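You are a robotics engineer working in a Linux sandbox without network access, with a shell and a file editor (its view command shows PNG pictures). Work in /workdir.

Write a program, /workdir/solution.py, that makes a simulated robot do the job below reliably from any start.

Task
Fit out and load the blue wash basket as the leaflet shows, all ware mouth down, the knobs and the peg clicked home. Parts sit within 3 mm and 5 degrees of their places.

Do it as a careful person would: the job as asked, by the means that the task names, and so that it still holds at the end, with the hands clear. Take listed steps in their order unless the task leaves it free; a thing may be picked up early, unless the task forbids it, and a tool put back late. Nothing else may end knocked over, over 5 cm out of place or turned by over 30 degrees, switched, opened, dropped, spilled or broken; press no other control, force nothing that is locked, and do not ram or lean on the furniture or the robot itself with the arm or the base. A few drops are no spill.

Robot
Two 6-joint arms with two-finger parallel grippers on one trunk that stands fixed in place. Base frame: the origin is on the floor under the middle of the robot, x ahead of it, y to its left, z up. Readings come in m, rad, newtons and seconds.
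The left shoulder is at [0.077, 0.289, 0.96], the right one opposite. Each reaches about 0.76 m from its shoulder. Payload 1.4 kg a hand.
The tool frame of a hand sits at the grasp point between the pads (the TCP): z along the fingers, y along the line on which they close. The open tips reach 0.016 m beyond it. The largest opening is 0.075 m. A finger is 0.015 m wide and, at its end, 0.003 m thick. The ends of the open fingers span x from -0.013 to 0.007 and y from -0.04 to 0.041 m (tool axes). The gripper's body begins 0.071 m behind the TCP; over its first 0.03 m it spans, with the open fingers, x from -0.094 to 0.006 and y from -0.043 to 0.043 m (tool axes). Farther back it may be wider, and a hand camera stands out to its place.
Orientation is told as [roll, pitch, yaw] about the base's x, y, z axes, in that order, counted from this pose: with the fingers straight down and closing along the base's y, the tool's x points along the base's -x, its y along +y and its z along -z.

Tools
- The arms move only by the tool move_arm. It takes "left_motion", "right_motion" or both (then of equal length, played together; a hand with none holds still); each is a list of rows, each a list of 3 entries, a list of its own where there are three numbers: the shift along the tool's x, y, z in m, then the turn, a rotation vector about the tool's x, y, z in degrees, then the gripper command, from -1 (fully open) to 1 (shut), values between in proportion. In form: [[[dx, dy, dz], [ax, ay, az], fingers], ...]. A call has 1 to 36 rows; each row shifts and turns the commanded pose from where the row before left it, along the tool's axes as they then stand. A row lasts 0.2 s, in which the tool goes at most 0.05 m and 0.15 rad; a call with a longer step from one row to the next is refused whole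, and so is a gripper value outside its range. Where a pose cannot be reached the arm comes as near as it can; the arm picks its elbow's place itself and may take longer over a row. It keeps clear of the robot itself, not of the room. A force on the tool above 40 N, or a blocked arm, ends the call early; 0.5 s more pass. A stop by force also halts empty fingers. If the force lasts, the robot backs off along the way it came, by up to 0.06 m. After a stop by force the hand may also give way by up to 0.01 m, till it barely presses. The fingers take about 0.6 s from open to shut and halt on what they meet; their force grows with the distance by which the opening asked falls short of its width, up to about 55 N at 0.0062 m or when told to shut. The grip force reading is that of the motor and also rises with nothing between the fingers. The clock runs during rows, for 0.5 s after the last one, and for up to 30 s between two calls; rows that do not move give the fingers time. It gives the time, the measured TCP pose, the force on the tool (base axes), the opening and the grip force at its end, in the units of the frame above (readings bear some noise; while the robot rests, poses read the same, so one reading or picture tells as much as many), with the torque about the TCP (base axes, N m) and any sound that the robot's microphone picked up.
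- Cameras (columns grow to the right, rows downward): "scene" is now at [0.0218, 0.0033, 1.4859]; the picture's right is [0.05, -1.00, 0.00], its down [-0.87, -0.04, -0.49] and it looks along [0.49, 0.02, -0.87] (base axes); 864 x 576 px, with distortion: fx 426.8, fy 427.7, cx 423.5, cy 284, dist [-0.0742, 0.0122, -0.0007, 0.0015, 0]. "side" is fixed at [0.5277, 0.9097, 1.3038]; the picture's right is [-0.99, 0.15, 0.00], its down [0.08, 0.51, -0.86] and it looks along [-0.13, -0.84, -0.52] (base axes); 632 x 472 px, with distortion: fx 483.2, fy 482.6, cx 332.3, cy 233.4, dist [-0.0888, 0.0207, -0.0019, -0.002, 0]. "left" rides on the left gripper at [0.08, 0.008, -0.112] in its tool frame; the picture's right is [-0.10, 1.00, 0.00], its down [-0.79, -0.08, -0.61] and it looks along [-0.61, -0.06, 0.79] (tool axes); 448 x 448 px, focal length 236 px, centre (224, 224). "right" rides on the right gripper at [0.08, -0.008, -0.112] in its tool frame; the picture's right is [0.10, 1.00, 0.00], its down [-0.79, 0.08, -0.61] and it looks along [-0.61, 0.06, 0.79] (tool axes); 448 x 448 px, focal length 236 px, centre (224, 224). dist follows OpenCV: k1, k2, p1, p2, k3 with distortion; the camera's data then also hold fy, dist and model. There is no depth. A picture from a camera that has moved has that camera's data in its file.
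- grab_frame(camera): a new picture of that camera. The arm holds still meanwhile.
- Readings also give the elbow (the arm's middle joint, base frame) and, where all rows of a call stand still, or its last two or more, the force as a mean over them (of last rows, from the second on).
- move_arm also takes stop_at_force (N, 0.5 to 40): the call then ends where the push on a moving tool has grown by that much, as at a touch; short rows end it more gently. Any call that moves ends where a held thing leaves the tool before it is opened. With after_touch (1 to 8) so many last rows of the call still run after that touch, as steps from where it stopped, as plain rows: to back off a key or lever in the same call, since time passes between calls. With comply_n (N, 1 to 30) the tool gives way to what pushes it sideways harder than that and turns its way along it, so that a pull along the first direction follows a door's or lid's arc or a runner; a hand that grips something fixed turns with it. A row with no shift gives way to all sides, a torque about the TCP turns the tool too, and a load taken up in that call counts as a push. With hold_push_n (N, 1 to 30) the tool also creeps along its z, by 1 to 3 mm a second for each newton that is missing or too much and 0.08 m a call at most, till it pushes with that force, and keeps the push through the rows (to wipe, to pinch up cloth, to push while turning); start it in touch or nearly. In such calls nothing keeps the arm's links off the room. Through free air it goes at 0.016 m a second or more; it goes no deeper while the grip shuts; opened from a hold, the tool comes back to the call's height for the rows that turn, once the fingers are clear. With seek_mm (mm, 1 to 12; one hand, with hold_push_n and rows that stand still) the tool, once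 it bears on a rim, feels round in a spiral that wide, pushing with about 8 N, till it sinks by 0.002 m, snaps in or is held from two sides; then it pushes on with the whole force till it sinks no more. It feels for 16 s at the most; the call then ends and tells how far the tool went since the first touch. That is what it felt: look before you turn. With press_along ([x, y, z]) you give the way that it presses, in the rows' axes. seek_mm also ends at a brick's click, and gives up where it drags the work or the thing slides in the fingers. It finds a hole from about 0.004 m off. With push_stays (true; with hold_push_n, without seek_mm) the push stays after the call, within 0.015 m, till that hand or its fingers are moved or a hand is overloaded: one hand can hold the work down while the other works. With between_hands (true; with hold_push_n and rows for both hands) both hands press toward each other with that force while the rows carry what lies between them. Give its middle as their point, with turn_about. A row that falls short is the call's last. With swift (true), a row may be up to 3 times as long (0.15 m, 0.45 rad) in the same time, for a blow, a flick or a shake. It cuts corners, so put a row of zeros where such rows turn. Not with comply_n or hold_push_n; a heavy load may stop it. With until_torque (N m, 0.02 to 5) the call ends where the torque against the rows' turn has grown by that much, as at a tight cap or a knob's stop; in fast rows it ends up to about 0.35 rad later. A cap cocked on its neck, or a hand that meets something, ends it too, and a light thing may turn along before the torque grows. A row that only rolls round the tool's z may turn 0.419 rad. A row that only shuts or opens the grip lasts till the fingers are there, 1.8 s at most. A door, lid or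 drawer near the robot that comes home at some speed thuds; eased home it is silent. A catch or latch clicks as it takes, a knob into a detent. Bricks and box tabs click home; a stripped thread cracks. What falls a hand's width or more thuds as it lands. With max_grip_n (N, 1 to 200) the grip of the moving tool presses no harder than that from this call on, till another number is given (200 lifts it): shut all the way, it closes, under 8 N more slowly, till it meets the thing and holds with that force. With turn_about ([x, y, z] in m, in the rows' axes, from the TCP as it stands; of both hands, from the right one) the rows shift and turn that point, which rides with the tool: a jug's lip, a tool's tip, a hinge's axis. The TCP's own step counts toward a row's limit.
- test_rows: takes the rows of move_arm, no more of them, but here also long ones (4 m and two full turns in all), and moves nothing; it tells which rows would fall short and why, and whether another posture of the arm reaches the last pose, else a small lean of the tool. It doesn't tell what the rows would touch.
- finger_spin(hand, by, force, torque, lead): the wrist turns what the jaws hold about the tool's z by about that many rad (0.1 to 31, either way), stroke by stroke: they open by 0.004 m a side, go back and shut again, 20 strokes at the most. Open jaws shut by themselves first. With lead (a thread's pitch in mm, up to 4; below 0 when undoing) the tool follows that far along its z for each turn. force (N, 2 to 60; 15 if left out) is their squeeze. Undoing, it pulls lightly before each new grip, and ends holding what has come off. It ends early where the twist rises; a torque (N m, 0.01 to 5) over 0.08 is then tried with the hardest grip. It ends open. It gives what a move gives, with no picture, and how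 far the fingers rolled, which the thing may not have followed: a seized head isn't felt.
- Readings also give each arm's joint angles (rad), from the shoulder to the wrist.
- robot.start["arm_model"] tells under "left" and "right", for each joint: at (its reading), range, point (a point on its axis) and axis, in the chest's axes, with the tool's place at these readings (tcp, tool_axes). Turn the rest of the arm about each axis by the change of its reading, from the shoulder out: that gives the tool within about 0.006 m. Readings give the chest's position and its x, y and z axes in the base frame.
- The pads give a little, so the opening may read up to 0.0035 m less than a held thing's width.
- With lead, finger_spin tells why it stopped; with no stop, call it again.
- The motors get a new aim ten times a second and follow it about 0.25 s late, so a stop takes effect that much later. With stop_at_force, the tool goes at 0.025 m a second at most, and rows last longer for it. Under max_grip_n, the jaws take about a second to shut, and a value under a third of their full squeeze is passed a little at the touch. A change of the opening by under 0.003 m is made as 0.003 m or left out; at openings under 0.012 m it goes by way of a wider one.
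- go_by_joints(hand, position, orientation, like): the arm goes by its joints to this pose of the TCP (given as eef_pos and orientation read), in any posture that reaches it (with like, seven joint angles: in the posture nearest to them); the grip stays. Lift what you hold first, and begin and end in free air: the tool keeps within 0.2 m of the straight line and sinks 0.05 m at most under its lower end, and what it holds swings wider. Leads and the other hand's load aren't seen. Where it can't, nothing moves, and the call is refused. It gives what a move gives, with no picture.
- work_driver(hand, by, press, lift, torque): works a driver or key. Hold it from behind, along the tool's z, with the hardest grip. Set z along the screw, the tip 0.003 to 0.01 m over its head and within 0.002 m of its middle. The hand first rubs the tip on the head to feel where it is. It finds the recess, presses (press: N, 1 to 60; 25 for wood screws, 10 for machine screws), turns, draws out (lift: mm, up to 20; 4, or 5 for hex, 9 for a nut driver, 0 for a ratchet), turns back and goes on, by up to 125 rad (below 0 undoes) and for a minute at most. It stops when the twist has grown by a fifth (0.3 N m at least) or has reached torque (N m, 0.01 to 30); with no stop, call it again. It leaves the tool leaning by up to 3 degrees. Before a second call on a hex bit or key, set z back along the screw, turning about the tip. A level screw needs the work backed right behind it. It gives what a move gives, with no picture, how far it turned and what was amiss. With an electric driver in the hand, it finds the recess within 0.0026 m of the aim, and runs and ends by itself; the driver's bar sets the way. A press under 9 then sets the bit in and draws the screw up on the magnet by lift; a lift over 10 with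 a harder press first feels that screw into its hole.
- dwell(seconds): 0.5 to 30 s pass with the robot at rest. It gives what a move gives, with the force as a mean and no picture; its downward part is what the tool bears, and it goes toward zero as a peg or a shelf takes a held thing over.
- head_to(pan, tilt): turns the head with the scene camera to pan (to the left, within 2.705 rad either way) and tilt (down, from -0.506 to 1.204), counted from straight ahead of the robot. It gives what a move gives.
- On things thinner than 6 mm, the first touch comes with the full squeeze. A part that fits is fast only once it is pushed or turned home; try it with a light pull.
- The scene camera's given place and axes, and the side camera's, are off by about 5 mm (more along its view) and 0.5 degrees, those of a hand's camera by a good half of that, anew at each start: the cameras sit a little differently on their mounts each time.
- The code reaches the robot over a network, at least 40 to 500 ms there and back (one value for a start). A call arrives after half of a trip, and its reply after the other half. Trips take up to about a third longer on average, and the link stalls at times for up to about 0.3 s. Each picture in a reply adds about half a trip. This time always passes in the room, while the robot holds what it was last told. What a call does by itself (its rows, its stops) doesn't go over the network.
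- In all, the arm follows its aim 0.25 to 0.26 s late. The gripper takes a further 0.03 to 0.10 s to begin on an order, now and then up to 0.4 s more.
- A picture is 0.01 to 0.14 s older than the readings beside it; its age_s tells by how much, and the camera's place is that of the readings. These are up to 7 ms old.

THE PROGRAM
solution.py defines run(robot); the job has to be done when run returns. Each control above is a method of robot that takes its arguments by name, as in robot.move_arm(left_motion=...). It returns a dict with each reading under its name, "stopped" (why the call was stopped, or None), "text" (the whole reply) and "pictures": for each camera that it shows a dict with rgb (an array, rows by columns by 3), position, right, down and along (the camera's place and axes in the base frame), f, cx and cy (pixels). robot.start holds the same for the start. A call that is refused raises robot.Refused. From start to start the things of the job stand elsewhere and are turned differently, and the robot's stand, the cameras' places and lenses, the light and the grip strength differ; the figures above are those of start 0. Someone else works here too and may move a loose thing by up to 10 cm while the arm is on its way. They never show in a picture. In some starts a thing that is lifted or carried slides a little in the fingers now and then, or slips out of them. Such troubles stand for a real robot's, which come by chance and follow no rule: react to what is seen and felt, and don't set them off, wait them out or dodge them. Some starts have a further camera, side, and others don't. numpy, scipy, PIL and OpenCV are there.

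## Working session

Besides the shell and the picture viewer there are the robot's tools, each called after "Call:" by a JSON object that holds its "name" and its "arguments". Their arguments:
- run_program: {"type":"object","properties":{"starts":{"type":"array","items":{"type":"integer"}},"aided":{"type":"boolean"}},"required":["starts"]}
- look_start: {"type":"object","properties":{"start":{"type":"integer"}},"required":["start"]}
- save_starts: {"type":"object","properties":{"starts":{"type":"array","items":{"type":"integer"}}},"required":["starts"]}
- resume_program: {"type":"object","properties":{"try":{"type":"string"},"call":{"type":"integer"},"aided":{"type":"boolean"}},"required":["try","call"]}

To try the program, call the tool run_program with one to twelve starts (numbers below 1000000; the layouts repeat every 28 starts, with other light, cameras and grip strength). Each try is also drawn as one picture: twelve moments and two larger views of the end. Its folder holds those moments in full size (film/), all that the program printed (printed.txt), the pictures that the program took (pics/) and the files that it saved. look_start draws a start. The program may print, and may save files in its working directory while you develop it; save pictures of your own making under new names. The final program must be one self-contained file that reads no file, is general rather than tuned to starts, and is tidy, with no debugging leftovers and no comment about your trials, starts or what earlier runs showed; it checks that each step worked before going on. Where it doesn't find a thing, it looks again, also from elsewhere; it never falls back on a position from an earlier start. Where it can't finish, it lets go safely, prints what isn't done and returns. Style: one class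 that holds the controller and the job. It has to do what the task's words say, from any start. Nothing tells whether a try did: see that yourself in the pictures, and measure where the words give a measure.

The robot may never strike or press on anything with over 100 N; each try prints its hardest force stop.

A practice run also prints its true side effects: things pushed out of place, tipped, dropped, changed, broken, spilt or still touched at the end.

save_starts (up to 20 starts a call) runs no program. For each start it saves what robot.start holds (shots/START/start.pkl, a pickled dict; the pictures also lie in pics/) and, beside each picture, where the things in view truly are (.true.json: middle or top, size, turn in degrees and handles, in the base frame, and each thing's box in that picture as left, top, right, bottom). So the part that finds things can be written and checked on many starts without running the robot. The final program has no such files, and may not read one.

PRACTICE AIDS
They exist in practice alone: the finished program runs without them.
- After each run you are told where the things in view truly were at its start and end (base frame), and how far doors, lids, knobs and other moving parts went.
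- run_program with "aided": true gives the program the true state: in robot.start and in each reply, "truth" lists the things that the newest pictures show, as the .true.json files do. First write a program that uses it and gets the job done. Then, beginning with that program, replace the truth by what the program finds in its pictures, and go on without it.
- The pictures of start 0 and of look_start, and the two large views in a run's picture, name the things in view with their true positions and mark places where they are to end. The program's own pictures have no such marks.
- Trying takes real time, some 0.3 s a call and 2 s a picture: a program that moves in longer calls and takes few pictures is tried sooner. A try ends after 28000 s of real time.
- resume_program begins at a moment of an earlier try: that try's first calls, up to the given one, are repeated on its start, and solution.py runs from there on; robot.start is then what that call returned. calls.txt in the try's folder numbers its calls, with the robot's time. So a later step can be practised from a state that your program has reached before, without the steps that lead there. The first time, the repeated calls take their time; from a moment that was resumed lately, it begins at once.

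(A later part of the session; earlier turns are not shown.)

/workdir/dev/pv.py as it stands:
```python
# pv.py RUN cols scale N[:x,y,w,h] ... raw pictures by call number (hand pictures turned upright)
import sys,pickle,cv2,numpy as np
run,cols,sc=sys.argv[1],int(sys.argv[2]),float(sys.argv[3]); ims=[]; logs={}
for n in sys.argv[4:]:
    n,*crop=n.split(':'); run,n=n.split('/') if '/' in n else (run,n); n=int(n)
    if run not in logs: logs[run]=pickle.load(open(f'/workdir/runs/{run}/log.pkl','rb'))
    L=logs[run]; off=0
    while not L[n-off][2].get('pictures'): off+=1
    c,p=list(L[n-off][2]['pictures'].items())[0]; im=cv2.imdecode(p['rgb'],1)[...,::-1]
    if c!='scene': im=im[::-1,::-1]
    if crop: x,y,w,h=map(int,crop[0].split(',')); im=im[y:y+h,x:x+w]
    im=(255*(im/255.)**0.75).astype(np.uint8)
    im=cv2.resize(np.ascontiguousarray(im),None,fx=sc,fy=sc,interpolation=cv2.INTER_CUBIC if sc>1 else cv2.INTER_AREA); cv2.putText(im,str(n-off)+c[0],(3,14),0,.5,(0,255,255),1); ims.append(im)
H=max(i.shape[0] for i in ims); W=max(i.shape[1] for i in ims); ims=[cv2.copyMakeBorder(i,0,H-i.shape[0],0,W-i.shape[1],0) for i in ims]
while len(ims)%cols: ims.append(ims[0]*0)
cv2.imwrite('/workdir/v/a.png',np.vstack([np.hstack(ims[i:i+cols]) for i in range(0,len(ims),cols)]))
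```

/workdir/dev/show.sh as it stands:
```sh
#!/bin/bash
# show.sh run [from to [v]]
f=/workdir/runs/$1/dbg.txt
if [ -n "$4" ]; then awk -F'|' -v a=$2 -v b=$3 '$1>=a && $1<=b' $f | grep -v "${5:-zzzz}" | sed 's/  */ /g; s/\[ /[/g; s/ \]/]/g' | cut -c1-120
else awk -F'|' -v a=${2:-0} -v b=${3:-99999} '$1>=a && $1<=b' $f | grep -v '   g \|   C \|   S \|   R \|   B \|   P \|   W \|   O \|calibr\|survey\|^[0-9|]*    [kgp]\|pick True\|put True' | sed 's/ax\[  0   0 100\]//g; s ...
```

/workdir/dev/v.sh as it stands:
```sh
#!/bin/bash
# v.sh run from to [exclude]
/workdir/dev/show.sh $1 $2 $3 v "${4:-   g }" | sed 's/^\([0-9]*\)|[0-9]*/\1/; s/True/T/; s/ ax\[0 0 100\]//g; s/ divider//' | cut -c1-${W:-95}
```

```bash
cd /workdir; sed -n 60,219p src/e_find.py; sed -n 73,162p src/i_job.py; sed -n 330,482p src/i_job.py
```

```text
    hole = sample(image, project(view, T, middles[:, None] + np.vstack([0.001 * circle(3), 0.003 * circle(8)])))
    values = np.percentile(ring, 20, axis=1) - hole.mean(1)
    return values.max(), apply(T, middles[values.argmax()])


def attitudes(kind, fallen):
    """The ways in which a part can rest on a level surface: as it is to end and, if fallen, others."""
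    if not kind.round:
        return [rz(a) @ rx(roll) for a in rad(np.arange(0, 180, 3)) for roll in rad([0, 90, -90][:1 + 2 * fallen])]
    toppled = [rx(np.pi)] * (kind is not KNOB) + [rz(a) @ ry(np.pi / 2) for a in rad(np.arange(0, 360, 20))]
    return [np.eye(3)] + toppled * fallen


def any_attitudes(kind, like):
    """The ways in which a part can lie or lean on other things; a divider's length runs about as in the pose like."""
    if not kind.round:
        return [rz(yaw_of(like) + a) @ rx(roll)
                for a in rad(np.arange(-12, 13, 4)) for roll in rad(np.arange(0, 360, 30))]
    return attitudes(kind, True) + [rz(a) @ ry(lean) for a in rad(np.arange(0, 360, 40))
                                    for lean in rad([25, 58, 122, 155]) if lean < 2.5 or kind is not KNOB]


def resting_height(kind, turn):
    """The height of a part's middle over the surface that it rests on; an upright peg stands in its holder."""
    return 0.024 if kind is PEG and turn[2, 2] > 0.98 else -(kind.corners @ turn[2]).min()


def scan(view, kind, turns, support, allowed):
    """Slides the part's silhouette over the picture; gives (score, pose) for its best places, best first."""
    mask = colour_mask(view, kind.form.colour)
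    soft = cv2.GaussianBlur(mask.astype(np.float32), (0, 0), 0.7)
    pixel = (view.T[2, 3] - TABLE) / view.f
    stride = max(1, int(0.003 / pixel + 0.5)) if kind.form.colour != "steel" else max(2, int(0.003 / pixel))
    spots = np.argwhere((cv2.dilate(mask, np.ones((3, 3))) * view.valid)[::stride, ::stride])[:, ::-1] * float(stride)
    spots = spots[allowed(on_plane(view, spots, TABLE + TRAY_TOP + kind.below))]
    tiles, found = (spots // 48) @ [1, 100], []
    for tile in np.unique(tiles):
        at = spots[tiles == tile]
        ground = support(on_plane(view, at.mean(0), TABLE + TRAY_TOP + kind.below))
        for turn in turns:
            z = ground + resting_height(kind, turn)
            T = pose(on_plane(view, at.mean(0), z), turn)
            points, normals = outline(view, kind.form.hulls, T, 0.008 / pixel)
            rim = (project(view, T, points) - at.mean(0))[::1 + len(points) // 60]
            step = normals[::1 + len(points) // 60] * max(1.0, 0.7 * stride)
            inner, outer = at[:, None] + rim - step, at[:, None] + rim + step
            seen = is_valid(view, outer)
            if kind.form.colour == "steel":
                image = contrast(view, "steel")
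                edge = np.minimum(np.linalg.norm(sample(image, inner) - sample(image, outer), axis=2) / 40, 1)
                edge *= sample(soft, inner)
            else:
                edge = sample(soft, inner) - sample(soft, outer)
            body = sample(soft, at[:, None] + 0.6 * rim)
            score = (edge * seen).sum(1) / (seen.sum(1) + 0.2 * (~seen).sum(1)) * (0.3 + 0.7 * body.mean(1))
            for i in np.argsort(-score)[:1 if len(turns) > 2 else 4]:
                found.append((score[i], pose(on_plane(view, at[i], z), turn)))
    return sorted(found, key=lambda f: -f[0])


def fit_part(view, kind, T, covariance, reach, solids=()):
    """Refines a part's pose from up to reach pixels away."""
    reaches, colour = [r for r in (24, 16, 11, 7, 4.5) if r <= reach] + [3], kind.form.colour
    fit = Record(T=T)
    if kind is GRID:
        edges = kind.form.edges
        for stage in (reaches, [3, 2, 2]):
            bars = edges[:, :3] - 0.0025 * edges[:, 6:]
            pixels = project(view, fit.T, bars)
            pixels = pixels[is_valid(view, pixels) & ~hidden(view.T[:3, 3], apply(fit.T, bars), solids)]
            grey = np.median(sample(view.rgb, pixels), axis=0) if len(pixels) else 0
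            image = -np.sqrt(((contrast(view, "grey") - grey) ** 2).sum(2) + 25)
            fit = fit_edges(view, image, visible_edges(view, edges, kind.form), fit.T, covariance, stage, solids, T, 14)
    else:
        for stage, image in ((reaches, colour), ([2.5, 2], "steel" if kind.round else colour)):
            fit = fit_edges(view, contrast(view, image), lambda T: outline(view, kind.form.hulls, T, 2.5), fit.T,
                            covariance, stage, solids, T, 14)
    fit.prior, fit.covariance = covariance, np.linalg.inv(np.linalg.inv(covariance) + fit.information)
    return fit


def colour_share(view, kind, fit):
    """How well the inside of a fitted outline has the part's colour, from 0 to 1."""
    if kind is GRID or not fit.count:
        return 1.0
    inside = fit.pixels - fit.normals * (3 if kind.round else 1.2) * min(1, 0.3 / (view.T[2, 3] - TABLE) + 0.2)
    inside = inside[is_valid(view, inside)]
    return min(1, 1.4 * sample(colour_mask(view, kind.form.colour), inside).sum() / max(1, len(inside)))


def track_part(view, kind, T, covariance, loose, solids=()):
    """The best fit near the expected pose or, when one is clearly better, as far off as loose allows.

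    A divider's long edges fit wherever it lies along them, so its ends count apart.
    """
    best, slides = None, (0.015, -0.015, 0.03, -0.03) if kind in DIVIDERS and loose[0, 0] > 0.005**2 else ()
    for reach, share, slide in [(7, 0, 0), (11, 0.25, 0), (24, 1, 0)] + [(16, 1, slide) for slide in slides]:
        fit = fit_part(view, kind, T @ pose([slide, 0, 0]), covariance + share * loose, reach, solids)
        fit.score *= 0.5 + 0.5 * colour_share(view, kind, fit)
        if slides and fit.count:
            ends = np.abs(fit.points[:, 0]) > 0.094
            fit.score *= 0.5 + 0.5 * (fit.found[ends].sum() + 0.5) / (ends.sum() + 1)
        if best is None or fit.score > best.score + 0.12 and fit.count > best.count:
            best = fit
        if best.score > 0.7 or not loose.any():
            break
    return best


def track_grid(view, T, covariance, solids):
    """The grid's holes fit almost as well a pitch off, so fits from all round the expected pose are compared."""
    fits = [fit_part(view, GRID, T @ pose([*(0.65 * GRID_PITCH * step), 0]), covariance, 11, solids)
            for step in product((0, -1, 1), repeat=2)]
    return max(fits, key=lambda fit: fit.score + 0.04 * (fit is fits[0]))


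def find_part(view, kind, turns, support, lift, allowed, known, fallen):
    """Fits, best first, of a part that lies where allowed, so high over its support, and is none of those known."""
    colour, height = kind.form.colour, view.T[2, 3] - TABLE
    for form, T in known:
        if form.colour == colour or colour not in HUES and form.colour in ("grey", "dark", "steel"):
            view = without(view, form.hulls, T)
    guesses = (scan_grid(view, TABLE + TRAY_TOP + lift + 0.005, allowed) if kind is GRID
               else scan(view, kind, turns, lambda point: support(point) + lift, allowed))
    fits, tried, lean = [], [], 0.25 if fallen and height < 0.4 else 0.02
    for score, T in guesses:
        if len(tried) > 4 + 8 * fallen or score < 0.2:
            break
        if all(np.linalg.norm(T[:3, 3] - other[:3, 3]) > 0.012 or T[:3, 2] @ other[:3, 2] < 0.85 for other in tried):
            tried.append(T)
            spread = doubt([0.006, 0.006, 0.003 + lean / 60], [lean, lean, 0.2], T)
            fit = fit_part(view, kind, T, spread, 3 + 1.2 / height, known)
            fit.score *= colour_share(view, kind, fit)
            fit.rank = fit.score * score
            fits.append(fit)
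    return sorted((fit for fit in fits if fit.score > 0.3), key=lambda fit: -fit.rank)


def scan_grid(view, z, allowed):
    """Matches the grid's pattern of edges with a view of the table from above; gives (score, pose)."""
    cell = 0.002
    ground = np.meshgrid(np.arange(0.1, 1.0, cell), np.arange(-0.45, 0.85, cell), [z], indexing="ij")
    ground = np.stack(ground, -1)[:, :, 0]
    wanted = allowed(ground.reshape(-1, 3)).reshape(ground.shape[:2])
    pixels = project(view, np.eye(4), ground)
    top = sample(contrast(view, "white"), pixels)
    energy = np.sqrt(np.hypot(cv2.Sobel(top, -1, 1, 0, ksize=1), cv2.Sobel(top, -1, 0, 1, ksize=1)))
    energy *= sample(colour_mask(view, "grey") * view.valid, pixels, cv2.BORDER_CONSTANT)
    edges, found = GRID_SHAPE.edges, []
    marks = np.vstack([edges[:, :3] + t * edges[:, 3:6] for t in (-0.003, -0.001, 0.001, 0.003)])
    for angle in rad(np.arange(0, 180, 3)):
        template = np.zeros((151, 151), np.float32)
        template[tuple(np.round((marks @ rz(angle).T)[:, :2] / cell + 75).astype(int).T)] = 1
        match = cv2.matchTemplate(energy, cv2.GaussianBlur(template, (0, 0), 0.7), cv2.TM_CCOEFF_NORMED)
        match *= wanted[75:-75, 75:-75] * (match == cv2.dilate(match, np.ones((7, 7))))
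        for i in np.argsort(-match, axis=None)[:3]:
            row, column = np.unravel_index(i, match.shape)
            found.append((match[row, column], pose(ground[row + 75, column + 75] - GRID_FACE * UP, rz(angle))))
    return sorted(found, key=lambda f: -f[0])

    def relax(self, hand):
        """Takes the push off whatever the hand bears on."""
        arm = self.arms[hand]
        self.send(hand, [forward(hand, arm.q + arm.lag.mean(0))] * 2)

    def back_off(self, hand, height=HOVER):
        top = self.raised(hand, self.tool(hand), height)
        if top is None or not self.glide(hand, top, free=False):
            self.send(hand, [shifted(self.read_pose(hand), height * share * UP) for share in (0.3, 0.6, 1, 1)])

    def approach(self, move):
        """Brings the open hand over the part and measures it from there. Tells whether it lies as planned."""
        hand, part, planned = move.hand, move.part, self.pose_of(move.part)
        for attempt in range(3):
            before = self.pose_of(part)
            top = self.raised(hand, before @ move.grip, HOVER)
            if top is None or not (self.glide if attempt else self.travel)(hand, top):
                return False
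            view = self.look(hand)
            if part.frame == "basket" and not self.sight_basket(view):
                self.find_basket_again(hand)
                return False
            if not self.sight_part(view, part, doubt([0.002, 0.002, 0.0012], [0.003, 0.003, 0.01], before)):
                part.examined = False
                return False
            if np.linalg.norm((self.pose_of(part) - before)[:3, 3]) < 0.005:
                break
        error = (self.pose_of(part) - planned)[:3, 3] * [1, 1, 0]
        if np.linalg.norm(error) < 0.015 and len(part.tried) == 1:
            for other in self.neighbours(part, 0.25):
                other.T = shifted(other.T, 0.7 * error)
        return np.linalg.norm(error) < 0.02

    def grip(self, move):
        """Closes the hand on the part. Tells whether it holds it."""
        hand, part, opening = move.hand, move.part, move.width + move.part.kind.leeway + 0.002
        self.set_fingers(hand, opening)
        if not self.approach(move):
            return False
        move.origin, move.clicks = self.pose_of(part), self.clicks
        goal = move.origin @ move.grip
        above = shifted(goal, 0.022 * unit(UP - goal[2, 1] * goal[:3, 1]))
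        reached = (self.settle(hand, above, PAD[None], 0.0012) and self.reply[hand + "_wrist_force"][2] < 5
                   and self.glide(hand, goal, 0.008))
        if reached and abs((self.tool(hand) - goal)[2, 3]) > 0.003:
            reached = self.glide(hand, goal, 0.008, free=False) and (self.tool(hand) - goal)[2, 3] < 0.007
        if reached and self.close_on(hand, part, move.grip, move.width):
            return True
        self.set_fingers(hand, opening)
        self.glide(hand, above, free=False)
        self.back_off(hand, 0.03)
        part.examined, part.upset = False, True
        return False

    def close_on(self, hand, part, G, width):
        """Shuts the fingers. If they halt at about that width, the part is theirs, in the grasp G."""
        self.set_fingers(hand, 0, max_grip_n=part.kind.squeeze)
        if not max(0.0014, width - 0.008) < self.opening(hand) < width + 0.005:
            return False
        self.set_pose(part, self.pose_of(part), hand)
        part.T[1, 3], part.width = inv(G)[1, 3], self.opening(hand)
        part.covariance = part.covariance + doubt([0.001, 0.0007, 0.001], 0.03 if part.kind.round else 0.004, part.T)
        return True

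    def check_hold(self, hand, view=None):
        """Measures how the part sits in the fingers, given a view. If it is gone, it is to be looked for below."""
        part = self.held(hand)
        if self.opening(hand) > max(0.0014, part.width - 0.006):
            if view:
                self.sight_part(view, part, doubt(0.0003, 0.008 if part.kind.round else 0.002, part.T))
            return True
        self.set_pose(part, self.at_rest(part, self.pose_of(part)))
        part.examined, part.upset = False, True
        self.set_fingers(hand, 0.03)
        return False

    def observe(self, move):
        """Measures the part in the hand and the basket, by the hand's own camera and from aside by the other's."""
        hand, part = move.hand, move.part
        view = self.look(hand)
        if not self.check_hold(hand, view):
            return False
        if move.target.frame == "table":
            return True
        sighted = part.kind is not GRID and self.sight_basket(view)
        second = self.watch(OTHER[hand], part)
        return second and self.sight_part(second, part, doubt([0.0008, 0.0002, 0.001], [0.002, 0.012, 0.002], part.T),
                                          LOOK_NOISE if sighted else doubt(0.003, 0.01)) or sighted

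    def goal(self, move, height, aside=(0, 0)):
    def put(self, move):
        """Lifts the held part, carries it to its target and seats it there."""
        kind, seating = move.part.kind, move.target.place is not None
        if not (self.lift(move)
                and (not seating or kind is not PEG or self.swing_peg(move))
                and (not seating or kind not in DIVIDERS or move.width < 0.01 or self.hand_over(move))
                and self.carry(move, 0.016 + (kind.entry if move.target.frame == "basket" else 0.008))):
            return False
        if kind in WARE and move.target.frame == "basket":
            return self.lower_ware(move)
        return self.thread(move) if seating else self.let_down(move, 0.007, -0.002)

    def set_aside(self, move):
        """Sets the held part down at a free place, or where it was taken from, when it cannot go to its target."""
        part = move.part
        stages = self.stages(part, False) + (self.stages(part, True) if part.kind is PEG or part.fallen else [])
        places = [(self.way_to_hold(move, T, True)[0], T) for T in stages + [move.origin]]
        for cost, T in sorted(places, key=lambda place: place[0])[:3]:
            move.target = self.stage_at(T)
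            if self.check_hold(move.hand) and cost < BLOCKED and self.put(move):
                self.let_go(move)
            if not self.held(move.hand):
                return
        self.put_down(move.hand)

    def put_down(self, hand):
        """Lowers the held part onto whatever is under it, and lets it go."""
        part = self.held(hand)
        points, solids = apply(self.pose_of(part), part.kind.surface), self.obstacles(part)
        drop = next(d for d in count(0, 0.002) if distance(points - d * UP, solids).min() < 0.002)
        self.glide(hand, shifted(self.tool(hand), -drop * UP), free=False)
        self.let_go(Record(hand=hand, part=part, width=part.width))

    def let_go(self, move):
        self.set_pose(move.part, self.pose_of(move.part))
        self.set_fingers(move.hand, move.width + move.part.kind.leeway)
        self.back_off(move.hand)
        move.part.examined = False

    def check_place(self, part, place, hand):
        """Measures where a part has come to rest in the basket, and tells whether that is its place."""
        kind, sightings = part.kind, 0
        wanted = min((place @ spin for spin in kind.spins), key=lambda T: np.linalg.norm(T - part.T))
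        if kind in WARE:
            part.T, part.covariance = pose([*part.T[:2, 3], place[2, 3]]), doubt([0.002, 0.002, 0.0003], 0.008)
        else:
            part.T = shifted(wanted, (part.T - place)[2, 3] * UP * (kind.round and not part.clicked))
            part.covariance = doubt([0.0002 if kind in DIVIDERS else 0.001, 0.0006, 0.003], [0.008, 0.03, 0.005])
        for yaw in () if part.clicked else (-35, 35, 0):
            view = self.look_at(hand, self.pose_of(part)[:3, 3], 0.2 if kind.round else 0.28, yaw,
                                0 if kind in WARE else 20, part)
            if self.sight_basket(view):
                sightings += self.sight_part(view, part, NO_DOUBT)
            else:
                self.find_basket_again(hand)
            if sightings == 2 or sightings and kind in WARE and np.linalg.norm((part.T - place)[:2, 3]) < 0.001:
                break
        off = apply(part.T, kind.feet) - apply(wanted, kind.feet)
        allowed = min(0.0016 + 0.00025 * len(part.tried), 0.0026) if kind in WARE else 0.003
        part.examined = part.clicked or sightings > 0
        seated = np.linalg.norm(off[:, :2], axis=1).max() < allowed and off[:, 2].max() < 0.005
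        part.place = place if part.clicked or sightings and seated and kind not in PUSH_FITS else None
        return part.place is not None

    # ------------------------------------------------------------ the job

    def open_places(self, kind):
        """The empty places for that kind, the farthest from the right hand first."""
        places = [T for T in kind.places if not any(part.place is T for part in self.parts)]
        return sorted(places, key=lambda T: -np.linalg.norm((self.basket() @ T)[:2, 3] - [0.06, -0.3]))

    def next_move(self, kind):
        """The move that goes toward filling an open place, first of all with a part that is in the basket."""
        loose = [part for part in self.of_kind(kind) if part.place is None and part.examined]
        loose, places = [part for part in loose if part.frame == "basket"] or loose, self.open_places(kind)
        for part, place in product(loose, places):
            if np.linalg.norm((self.pose_of(part) - self.basket() @ place)[:2, 3]) < 0.025:
                return self.plan([part], place)
        return self.plan(loose, places[0]) if loose else None

    def take_stock(self, kind):
        """Settles how each part lies that is in doubt, and looks for those of that kind that are missed."""
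        for _ in range(4):
            for part in sorted(self.parts, key=lambda part: not part.upset):
                if not part.examined:
                    self.examine(part)
            if len(self.of_kind(kind)) == len(kind.places):
                break
            self.search(kind)

    def fit_one(self, kind):
        """One move toward filling the next open place of that kind. Tells whether it is worth going on."""
        self.take_stock(kind)
        if not self.basket_near(self.arranged, 0.03, 12):
            self.arrange_basket()
        move = self.next_move(kind)
        if move is None:
            return False
        move.part.tried.append(move.way)
        if not self.grip(move):
            return True
        move.part.stagings += move.target.place is None
        off = self.offsets(move)[0]
        threaded = kind in PUSH_FITS and np.linalg.norm(off[:2]) < 0.004 and off[2] < kind.entry - 0.002
        if threaded and move.target.place is not None and self.take_home(move) or self.put(move):
            self.let_go(move)
            if move.target.place is not None:
                self.check_place(move.part, move.target.place, move.hand)
        elif self.held(move.hand):
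            self.set_aside(move)
        return True

    def do_step(self, kind):
        for _ in range(3 * len(kind.places) + 8):
            if not self.open_places(kind) or self.basket_misses > 2 or not self.fit_one(kind):
                break
        return not self.open_places(kind)

    def inspect(self):
        """Checks all the ware once more before the grid covers it, and puts right what has shifted."""
        for part in self.placed(*WARE):
            self.check_place(part, part.place, "right")
        return all(self.do_step(kind) for kind in WARE)

    def prepare(self):
        if not (self.survey() and self.calibrate("left")):
            return False
        self.align_with_head("left")
        self.arrange_basket()
        if not self.calibrate("right"):
            return False
        self.locate_holder("right")
        return True

    def work(self):
        return self.prepare() and all((kind is not GRID or self.inspect()) and self.do_step(kind) for kind in STEPS)

    def run(self):
        try:
            self.work()
        except (self.robot.Refused, np.linalg.LinAlgError) as error:
            print("Stopped early:", error)
        for hand in sorted(SIDE, key=lambda hand: not self.held(hand)):
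            if self.held(hand):
                self.put_down(hand)
            self.park(hand)
        for kind in STEPS:
            if self.open_places(kind):
                print(f"Not done: {len(self.open_places(kind))} x {kind.name}")


def run(robot):
    BasketLoader(robot).run()
```

```bash
cd /workdir; W=170 dev/v.sh 035_start309 340 440 | head -90; ls runs/035_start309/ | grep -E "^(ex|st)0[34]" | head -60
```

```text
350 C T 12 [0.9 1.3 0.3] yaw 0.0 [0.9 1. 2.]
356 C T 4 [1.1 0.3 1.1] yaw -0.1 [-1.3 -1.1 0.4]
356 put T
360 B r T 0.43 0.67 n208 [-0.8 0.2 -0.4][0. 0.1 -0.1]
360 P r sauce basket T 0.81 n53 [-1.5 -0.3 -0.][0. -0. 0.]
360 CHECK sauce pot T [-0.2 -0.2 -0.] 
360 PLAN sauce pot [458 -226 779] right tilt 18 w42 -> place [492 6 778] t3
363 P r sauce table T 0.82 n107 [-0.8 1.4 -0.6][-0.5 -0.2 0.]
366 pick T open 42.3 F 10
368 P r sauce right T 0.85 n91 [0.9 0.3 -0.5][-0. -1. 0.1]
370 P r sauce right T 0.84 n90 [0.1 0.2 -0.6][-0.1 0.2 0.]
370 B r T 0.38 0.62 n165 [-0.9 -0.9 -0.2][0. -0. -0.]
372 W l T 0.45 0.58 n216
372 P l sauce right T 0.80 n42 [0.2 0.2 -0.1][-0.6 0.5 0.]
372 O T [[-0.3, 1.2, 65.1]]
375 B r T 0.36 0.60 n123 [1.6 1.1 0.3][-0. 0. 0.]
383 C T 7 [-1.4 -0. -0.2] yaw -0.1 [1.5 0.6 0.5]
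391 C T 6 [-0.2 0.3 -0.3] yaw 0.0 [0.8 -0.5 0.9]
391 put T
396 B r T 0.44 0.61 n187 [0.1 0.4 -0.2][0.1 0.1 -0.1]
396 P r sauce basket T 0.78 n62 [-0.8 0.2 -0.][-0. 0. 0.]
398 B r T 0.40 0.67 n204 [0.4 0.3 0.5][-0. -0.1 0.]
398 P r sauce basket T 0.88 n68 [0.2 0. -0.][0. 0. 0.]
398 CHECK sauce pot T [-0.6 -0.9 -0.] 
398 PLAN sauce pot [601 -380 779] right tilt 25 w42 -> place [493 -59 778] t1
401 P r sauce table False 0.16 n17 [0. 0. 0.][0. 0. 0.]
401 pick False open 56.3 F 0
406 examine sauce pot False [601 -380 779] t34
409 search sauce pot T ['[623 223 775] ax[13 99 0]']
413 P l grid table T 0.75 n107 [6.3 0.8 -3.1][0.1 0.1 -0.3]
413 P l grid table T 0.80 n380 [0.3 2.4 1.7][0.6 -0. 0.2]
413 examine sauce pot T [592 284 788] ax[92 -37 9] t39
413 PLAN sauce pot [592 284 788] ax[92 -37 9] left tilt nan w62 -> stage [402 -234 774] ax[87 50 0] t4
415 P l sauce table T 0.43 n51 [6.4 5.2 -0.6][0.3 -0.1 3.2]
417 P l sauce table T 0.43 n49 [1. 1.3 -0.7][-0.2 0.1 0.3]
423 pick False open 74.5 F 0
427 P l grid table T 0.57 n188 [-5.4 13.4 -0.3][0.1 0. -0.2]
427 P l grid table T 0.84 n496 [-0.1 -17.9 -0.2][0. 0. 0.1]
427 examine sauce pot T [585 266 782] ax[99 -10 4] t38
427 PLAN sauce pot [585 266 782] ax[99 -10 4] left tilt nan w62 -> stage [402 -234 774] ax[87 50 0] t5
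429 P l sauce table False 0.26 n31 [0. 0. 0.][0. 0. 0.]
429 pick False open 74.5 F 0
433 P l grid table T 0.65 n179 [-1.3 -2. -0.3][0.1 0. -0.2]
433 P l grid table T 0.81 n416 [1.7 1.9 0.][0. 0. 0.2]
433 examine sauce pot T [594 275 789] ax[-42 72 55] t37
433 PLAN sauce pot [594 275 789] ax[-42 72 55] left tilt 46 w42 -> stage [402 -234 779] t9
436 P l sauce table False 0.33 n38 [0. 0. 0.][0. 0. 0.]
436 pick False open 56.8 F 0
ex0307.pkl
ex0406.pkl
ex0427.pkl
ex0433.pkl
ex0441.pkl
ex0457.pkl
ex0473.pkl
ex0487.pkl
ex0493.pkl
ex0499.pkl
st0301.pkl
st0360.pkl
st0398.pkl
st0401.pkl
st0423.pkl
st0429.pkl
st0436.pkl
st0452.pkl
st0468.pkl
st0482.pkl
st0489.pkl
st0495.pkl
```

```bash
cd /workdir; python3 dev/pv.py 035_start309 2 1.3 400 403 405 406 2>&1 | tail -3; cat dev/st.py dev/t5.py; cat dev/tail.py
```

```text
# load(run, call) -> (module namespace, job) from a checkpoint with the current sources
import glob, pickle, io, sys, os
import numpy as np
np.set_printoptions(precision=3, suppress=True, linewidth=160)
M = {}
exec(compile(''.join(open(f).read() for f in sorted(glob.glob('/workdir/src/[a-z]_*.py'))), 'src', 'exec'), M)
M['_say'] = lambda *a: None
globals().update({k: v for k, v in M.items() if not k.startswith('__')})
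class _U(pickle.Unpickler):
    def persistent_load(self, p): return STEPS[p[1]] if p[0] == 'k' else STEPS[p[1]].places[p[2]]
def load(run, call):
    n = max(int(f[-8:-4]) for f in glob.glob(f'/workdir/runs/{run}/st*.pkl') if int(f[-8:-4]) <= call)
    j = BasketLoader.__new__(BasketLoader); vars(j).update(_U(open(f'/workdir/runs/{run}/st{n:04d}.pkl', 'rb')).load()); j.numbers = count(1000)
    for a in j.arms.values(): vars(a).setdefault('crowded', False)
    return j
from st import *
import time
def where(T): return (T[:3,3]*1e3).round(),(T[:3,2]*100).round()
def show(j,kind,steps=4):
    for _ in range(steps):
        t=time.time(); m=j.next_move(kind)
        if m is None: print('None'); return
        print(where(j.pose_of(m.part)),m.hand,'tilt %.0f'%(grip_tilt(m.grip)),'->',where(j.pose_of(m.target)),'place' if m.target.place is not None else '','t%.0f'%(time.time()-t))
        if m.target.place is not None: return
        j.set_pose(m.part,j.pose_of(m.target))
if __name__=='__main__':
    j=load('029_start265',400); show(j,KNOB)
    for run,n in (('029_start257',70),('029_start257',235),('029_start265',104),('029_start254',80),('029_start260',104)):
        j=load(run,n); 
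        for p in j.parts: p.examined=True
        print(run,n); show(j,PEG)

# ================= development only
import pickle, time, io, base64, zlib, traceback
np.set_printoptions(precision=1, suppress=True, linewidth=200)
_TRUTH = {}; _G = globals(); _N = [0]; _LOG = []; _CLOCK = [0]; _SAVE = _G.get('_SAVE', True)
_IDS = {id(k): ('k', i) for i, k in enumerate(STEPS)}
_IDS.update({id(T): ('p', i, n) for i, k in enumerate(STEPS) for n, T in enumerate(k.places)})
class _P(pickle.Pickler):
    def persistent_id(self, o): return _IDS.get(id(o))
class _U(pickle.Unpickler):
    def persistent_load(self, p): return STEPS[p[1]] if p[0] == 'k' else STEPS[p[1]].places[p[2]]
def _dump(j):
    b = io.BytesIO(); d = {k: v for k, v in vars(j).items() if k not in ('robot', 'numbers', 'prepare', 'do_step')}
    d['reply'] = {k: v for k, v in d['reply'].items() if k not in ('pictures', 'truth', 'arm_model')}; _P(b).dump(d); return b.getvalue()
_OUT = open('dbg.txt', 'w') if _SAVE else None
def _say(*a): print('%d|%.0f' % (_N[0], _CLOCK[0]), *a, flush=True, file=_OUT)
class _Robot:
    def __init__(s, r): s.r = r; s.start = r.start; s.Refused = r.Refused; _LOG.append(('start', {}, {k: v for k, v in r.start.items() if k != 'pictures'}))
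    def __getattr__(s, name):
        def call(**kw):
            _N[0] += 1; r = getattr(s.r, name)(**kw); _CLOCK[0] = r.get('clock', _CLOCK[0]); q = dict(r)
            q['pictures'] = {c: {k: (cv2.imencode('.png', v)[1] if k == 'rgb' else v) for k, v in p.items()} for c, p in (r.get('pictures') or {}).items()} if _SAVE else {}
            _LOG.append((name, kw, q))
            if _N[0] > _G.get('_CAP', 900) + _G.get('_CALL', 0): raise RuntimeError('cap')
            if q['pictures'] and r.get('truth'): _TRUTH.update({t['name']: t for t in r['truth']}, all=r['truth'])
            if r.get('stopped'): _say('  STOP', r['stopped'][:110])
            for line in r.get('text', '').split('\n'):
                if any(w in line.lower() for w in ('heard', 'out of reach')): _say('  SOUND', line[-110:])
            return r
        return call
def _overlay(view, fit, tag):
    if not _SAVE or not hasattr(fit, 'pixels'): return
    im = cv2.resize(view.rgb.clip(0, 255).astype(np.uint8), None, fx=2, fy=2, interpolation=cv2.INTER_CUBIC)
    for p, f in zip(fit.pixels, fit.found): cv2.circle(im, tuple(int(x) for x in np.round((p * 2 + .5) * 16)), 10, (255, 255, 0) if f > .4 else (255, 0, 255), -1, cv2.LINE_AA, 4)
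    if im.shape[0] == 896: im = im[:640][::-1, ::-1]
    cv2.imwrite('o%04d_%s.jpg' % (_N[0], tag), np.ascontiguousarray(im[..., ::-1]), [1, 85])
_last = {}
def _keep(name):
    f = _G[name]
    def g(*a, **k): _last[name] = r = f(*a, **k); return r
    _G[name] = g
_keep('fit_basket'); _keep('track_part'); _tg = track_grid
def track_grid(*a): _last['track_part'] = r = _tg(*a); return r
def _mm(A, B): v = to_vector(inv(A) @ B); return '%s%s' % (A[:3, :3] @ v[:3] * 1e3, np.degrees(A[:3, :3] @ v[3:]))
def _where(T): return '%s ax%s' % (np.round(T[:3, 3] * 1e3).astype(int), np.round(T[:3, 2] * 100).astype(int))
def _wrap(name, before=None, after=None):
    f = getattr(BasketLoader, name)
    def g(self, *a, **k):
        m = before(self, *a, **k) if before else None; r = f(self, *a, **k)
        if after: after(self, r, m, *a, **k)
        return r
    setattr(BasketLoader, name, g)
_wrap('sight_basket', lambda j, v, *a, **k: inv(j.tool(v.hand)) @ j.basket(), lambda j, r, m, v, *a, **k: (
    _say('   B', v.hand[0], r, '%.2f %.2f n%d' % (_last['fit_basket'].score, _last['fit_basket'].rim, _last['fit_basket'].count), _mm(j.basket() @ inv(m), j.tool(v.hand))),
    (not r or _last['fit_basket'].score < .45) and _overlay(v, _last['fit_basket'], 'B' + v.hand[0])))
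_wrap('sight_part', lambda j, v, p, *a, **k: j.pose_of(p), lambda j, r, m, v, p, *a, **k: (
    _say('   P', v.hand[0], p.kind.name[:5], p.frame, r, '%.2f n%d' % (_last['track_part'].score, _last['track_part'].count), _mm(m, j.pose_of(p))), _overlay(v, _last['track_part'], 'P' + v.hand[0])))
_wrap('survey', None, lambda j, r, m: (_say('survey', r, _where(j.basket()), round(np.degrees(j.state[20])), len(j.parts)), [_say('  ', p.kind.name, _where(j.pose_of(p))) for p in j.parts if p.kind in (PEG, KNOB, GRID)]))
_wrap('calibrate', None, lambda j, r, m, h: _say('calibrate', h, r, np.degrees(j.errors(h)[0]), j.errors(h)[1] * 1e3, (j.arms[h].mount - CAMERA_IN_TOOL[h])[:3, 3] * 1e3))
_wrap('drag_basket', None, lambda j, r, m, h, route: _say('drag', r, len(route), _where(j.basket()), round(np.degrees(j.state[20])), 'goal', _where(route[-1])))
_wrap('examine', lambda j, p: time.process_time(), lambda j, r, m, p: _say(' examine', p.kind.name, r, _where(j.pose_of(p)), '' if p.kind.round else 'x%s' % np.round(j.pose_of(p)[:3, 0] * 100).astype(int), getattr(p, 'note', ''), 't%.0f' % (time.process_time() - m)))
_wrap('search', None, lambda j, r, m, k: _say(' search', k.name, r, [_where(j.pose_of(p)) for p in j.of_kind(k) if p.place is None]))
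_wrap('plan', lambda j, *a, **k: time.process_time(), lambda j, r, m, *a, **k: _say('PLAN', None if r is None else '%s %s %s tilt %.0f w%.0f -> %s %s t%.0f' % (
    r.part.kind.name, _where(j.pose_of(r.part)), r.hand, grip_tilt(r.grip), r.width * 1e3, 'stage' if r.target.place is None else 'place', _where(j.pose_of(r.target)), time.process_time() - m)))
_wrap('grip', None, lambda j, r, m, mv: _say(' pick', r, 'open %.1f' % (1e3 * j.opening(mv.hand)), 'F %.0f' % j.reply[mv.hand + '_finger_force']))
_wrap('watch', None, lambda j, r, m, h, p: (_say('   W', h[0], r is not None, '%.2f %.2f n%d' % (_last['fit_basket'].score, _last['fit_basket'].rim, _last['fit_basket'].count))))
_wrap('press', None, lambda j, r, m, h, T, p, f: _say('   Push %.0f' % f[-1], r, _mm(T, j.tool(h)), 'z%.1f' % (1e3 * (j.tool(h)[2, 3] - TABLE)), np.array(j.reply[h + '_wrist_force'])))
_wrap('creep', lambda j, *a: _N[0], lambda j, r, m, h, T, p, c: _say('   C', r, _N[0] - m, (apply(j.tool(h), p) - apply(T, p)) * 1e3, 'yaw %.1f' % np.degrees(yaw_of(j.tool(h) @ inv(T))), np.array(j.reply[h + '_wrist_force'])))
_wrap('observe', None, lambda j, r, m, mv, *a, **k: _say('   O', bool(r), (j.offsets(mv) * 1e3).round(1).tolist()))
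_wrap('set_aside', None, lambda j, r, m, mv: _say(' set_aside', j.held(mv.hand) is None))
_wrap('put', None, lambda j, r, m, mv: _say(' put', r))
_wrap('glide', None, lambda j, r, m, h, T, *a, **k: _say('    g', r, _mm(T, j.tool(h)), 'z%.1f' % (1e3 * (j.tool(h)[2, 3] - TABLE)), np.array(j.reply[h + '_wrist_force'])))
def _true(j, p, place):
    B = _TRUTH.get('wash basket'); c = [t for t in _TRUTH.get('all', []) if p.kind.name.split()[-1] in t['name'] and p.kind.name.split()[0] in t['name']]
    if not B or not c: return ''
    yaw = j.state[20] + wrap(rad(B['yaw']) - j.state[20], np.pi / 2); F = pose([*B['centre'][:2], TABLE], rz(yaw)) @ pose([0, .01, 0])
    return 'TRUE %s' % (min((apply(inv(F), t['centre']) - place[:3, 3] for t in c), key=np.linalg.norm) * 1e3)
_wrap('check_place', None, lambda j, r, m, p, t, *a: _say('CHECK', p.kind.name, r, 'click' if p.clicked else (p.T - t)[:3, 3] * 1e3, _true(j, p, t)))
_wrap('sync', None, lambda j, r, m, h: _say('    g sync', h, j.arms[h].synced, _mm(j.arms[h].command, j.read_pose(h))))
_wrap('find_basket_again', None, lambda j, r, m, h: _say(' refind', r, _where(j.basket()), round(np.degrees(j.state[20]))))
def _check(j, r, m, *a, **k):
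    if _SAVE: open('st%04d.pkl' % _N[0], 'wb').write(_dump(j))
_wrap('fit_one', None, _check); _wrap('prepare', None, _check)
def run(robot):
    t = time.process_time(); robot = _Robot(robot)
    try:
        if '_STATE' in _G:
            j = BasketLoader.__new__(BasketLoader); vars(j).update(_U(io.BytesIO(zlib.decompress(base64.b64decode(_STATE)))).load())
            j.robot, j.prepare, _N[0] = robot, lambda: True, _CALL; j.basket_misses = 0; j.numbers = count(1000)
        else: j = BasketLoader(robot)
        step = j.do_step
        def do_step(k):
            if '_ONLY' in _G and k.name[:2] not in _ONLY: return True
            r = step(k); _say('STEP', k.name, r)
            return True if '_INJECT' in _G else r or k in PUSH_FITS
        j.do_step = do_step
        if '_HOOK' in _G: _HOOK(j)
        _G['_J'] = j; j.run()
    except Exception as e: str(e) != 'cap' and print(traceback.format_exc()[-500:]); _say(traceback.format_exc()[-600:] if str(e) != 'cap' else 'CAP')
    finally:
        if _SAVE: pickle.dump(_LOG, open('log.pkl', 'wb'))
    print('cpu %.0f calls %d' % (time.process_time() - t, _N[0]))
# drop injection: _INJECT = {kind prefix: (first row, last row)}, each part at most once
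if '_INJECT' in _G:
    _DROP = {}; _RNG = [None]
    def _arm_drop(j, r, m, mv):
        span = _INJECT.get(mv.part.kind.name[:2])
        if _RNG[0] is None: _RNG[0] = np.random.default_rng(int(abs(j.state[18]) * 1e6))
        _DROP.clear()
        if r and span and len(mv.part.tried) == 1 and not getattr(mv.part, 'injected', False) and _RNG[0].random() < span[2] and _INJECT.get('n', 99) > 0:
            mv.part.injected = True; _INJECT['n'] = _INJECT.get('n', 99) - 1
            _DROP.update(hand=mv.hand, width=j.opening(mv.hand), rows=int(_RNG[0].integers(4, 8) if _RNG[0].random() < .45 else _RNG[0].integers(span[0], span[1])))
    _wrap('grip', None, _arm_drop)
    def _move_arm(s, **kw):
        plain = _Robot.__getattr__(s, 'move_arm'); key = _DROP.get('hand', '') + '_motion'
        if key not in kw: return plain(**kw)
        rows, k = kw[key], _DROP['rows']; _DROP['rows'] -= len(rows)
        if k >= len(rows): return plain(**kw)
        g = 1 - 2 * (_DROP['width'] + 0.007) / FULL_OPENING; still = [[0, 0, 0], [0, 0, 0]]; _DROP.clear(); _say('  INJECT row', k, 'of', len(rows))
        rows = rows[:k] + [[*r[:2], g] for r in (rows[k:] + [still] * 3)[:3]]
        plain(**{key: rows[-36:]}); r = plain(**{key: [still + [1.0]] * 3}); r['stopped'] = 'injected: the held thing left the tool'
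        return r
    _Robot.move_arm = _move_arm
_wrap('hand_over', None, lambda j, r, m, mv: _say(' hand_over', r, 'open %.1f' % (1e3 * j.opening(mv.hand))))
_wrap('lift', lambda j, mv: j.tool(mv.hand), lambda j, r, m, mv: (not r or abs(m[2, 1]) > .08) and _say(' lift', bool(r), 'roll %.0f' % np.degrees(np.arcsin(m[2, 1])), 'held' if j.held(mv.hand) else 'gone'))
def _dump_ex(j, p, views):
    if _SAVE and (p.tried or p.upset): pickle.dump((_dump(j), [id(q) for q in j.parts].index(id(p)), [Record(**dict(vars(v), cache={})) for v in views], _TRUTH.get('all')), open('ex%04d.pkl' % _N[0], 'wb'))
_wrap('likeliest_fit', _dump_ex)
_wrap('refit_held', None, lambda j, r, m, v, p, t: _say('  swung', round(grip_tilt(inv(p.T))), p.T[:3, 3] * 1e3))
_wrap('locate_holder', lambda j, h: j.fixtures[0][1], lambda j, r, m, h: _say(' holder', (j.fixtures[0][1] - m)[:3, 3] * 1e3))
```

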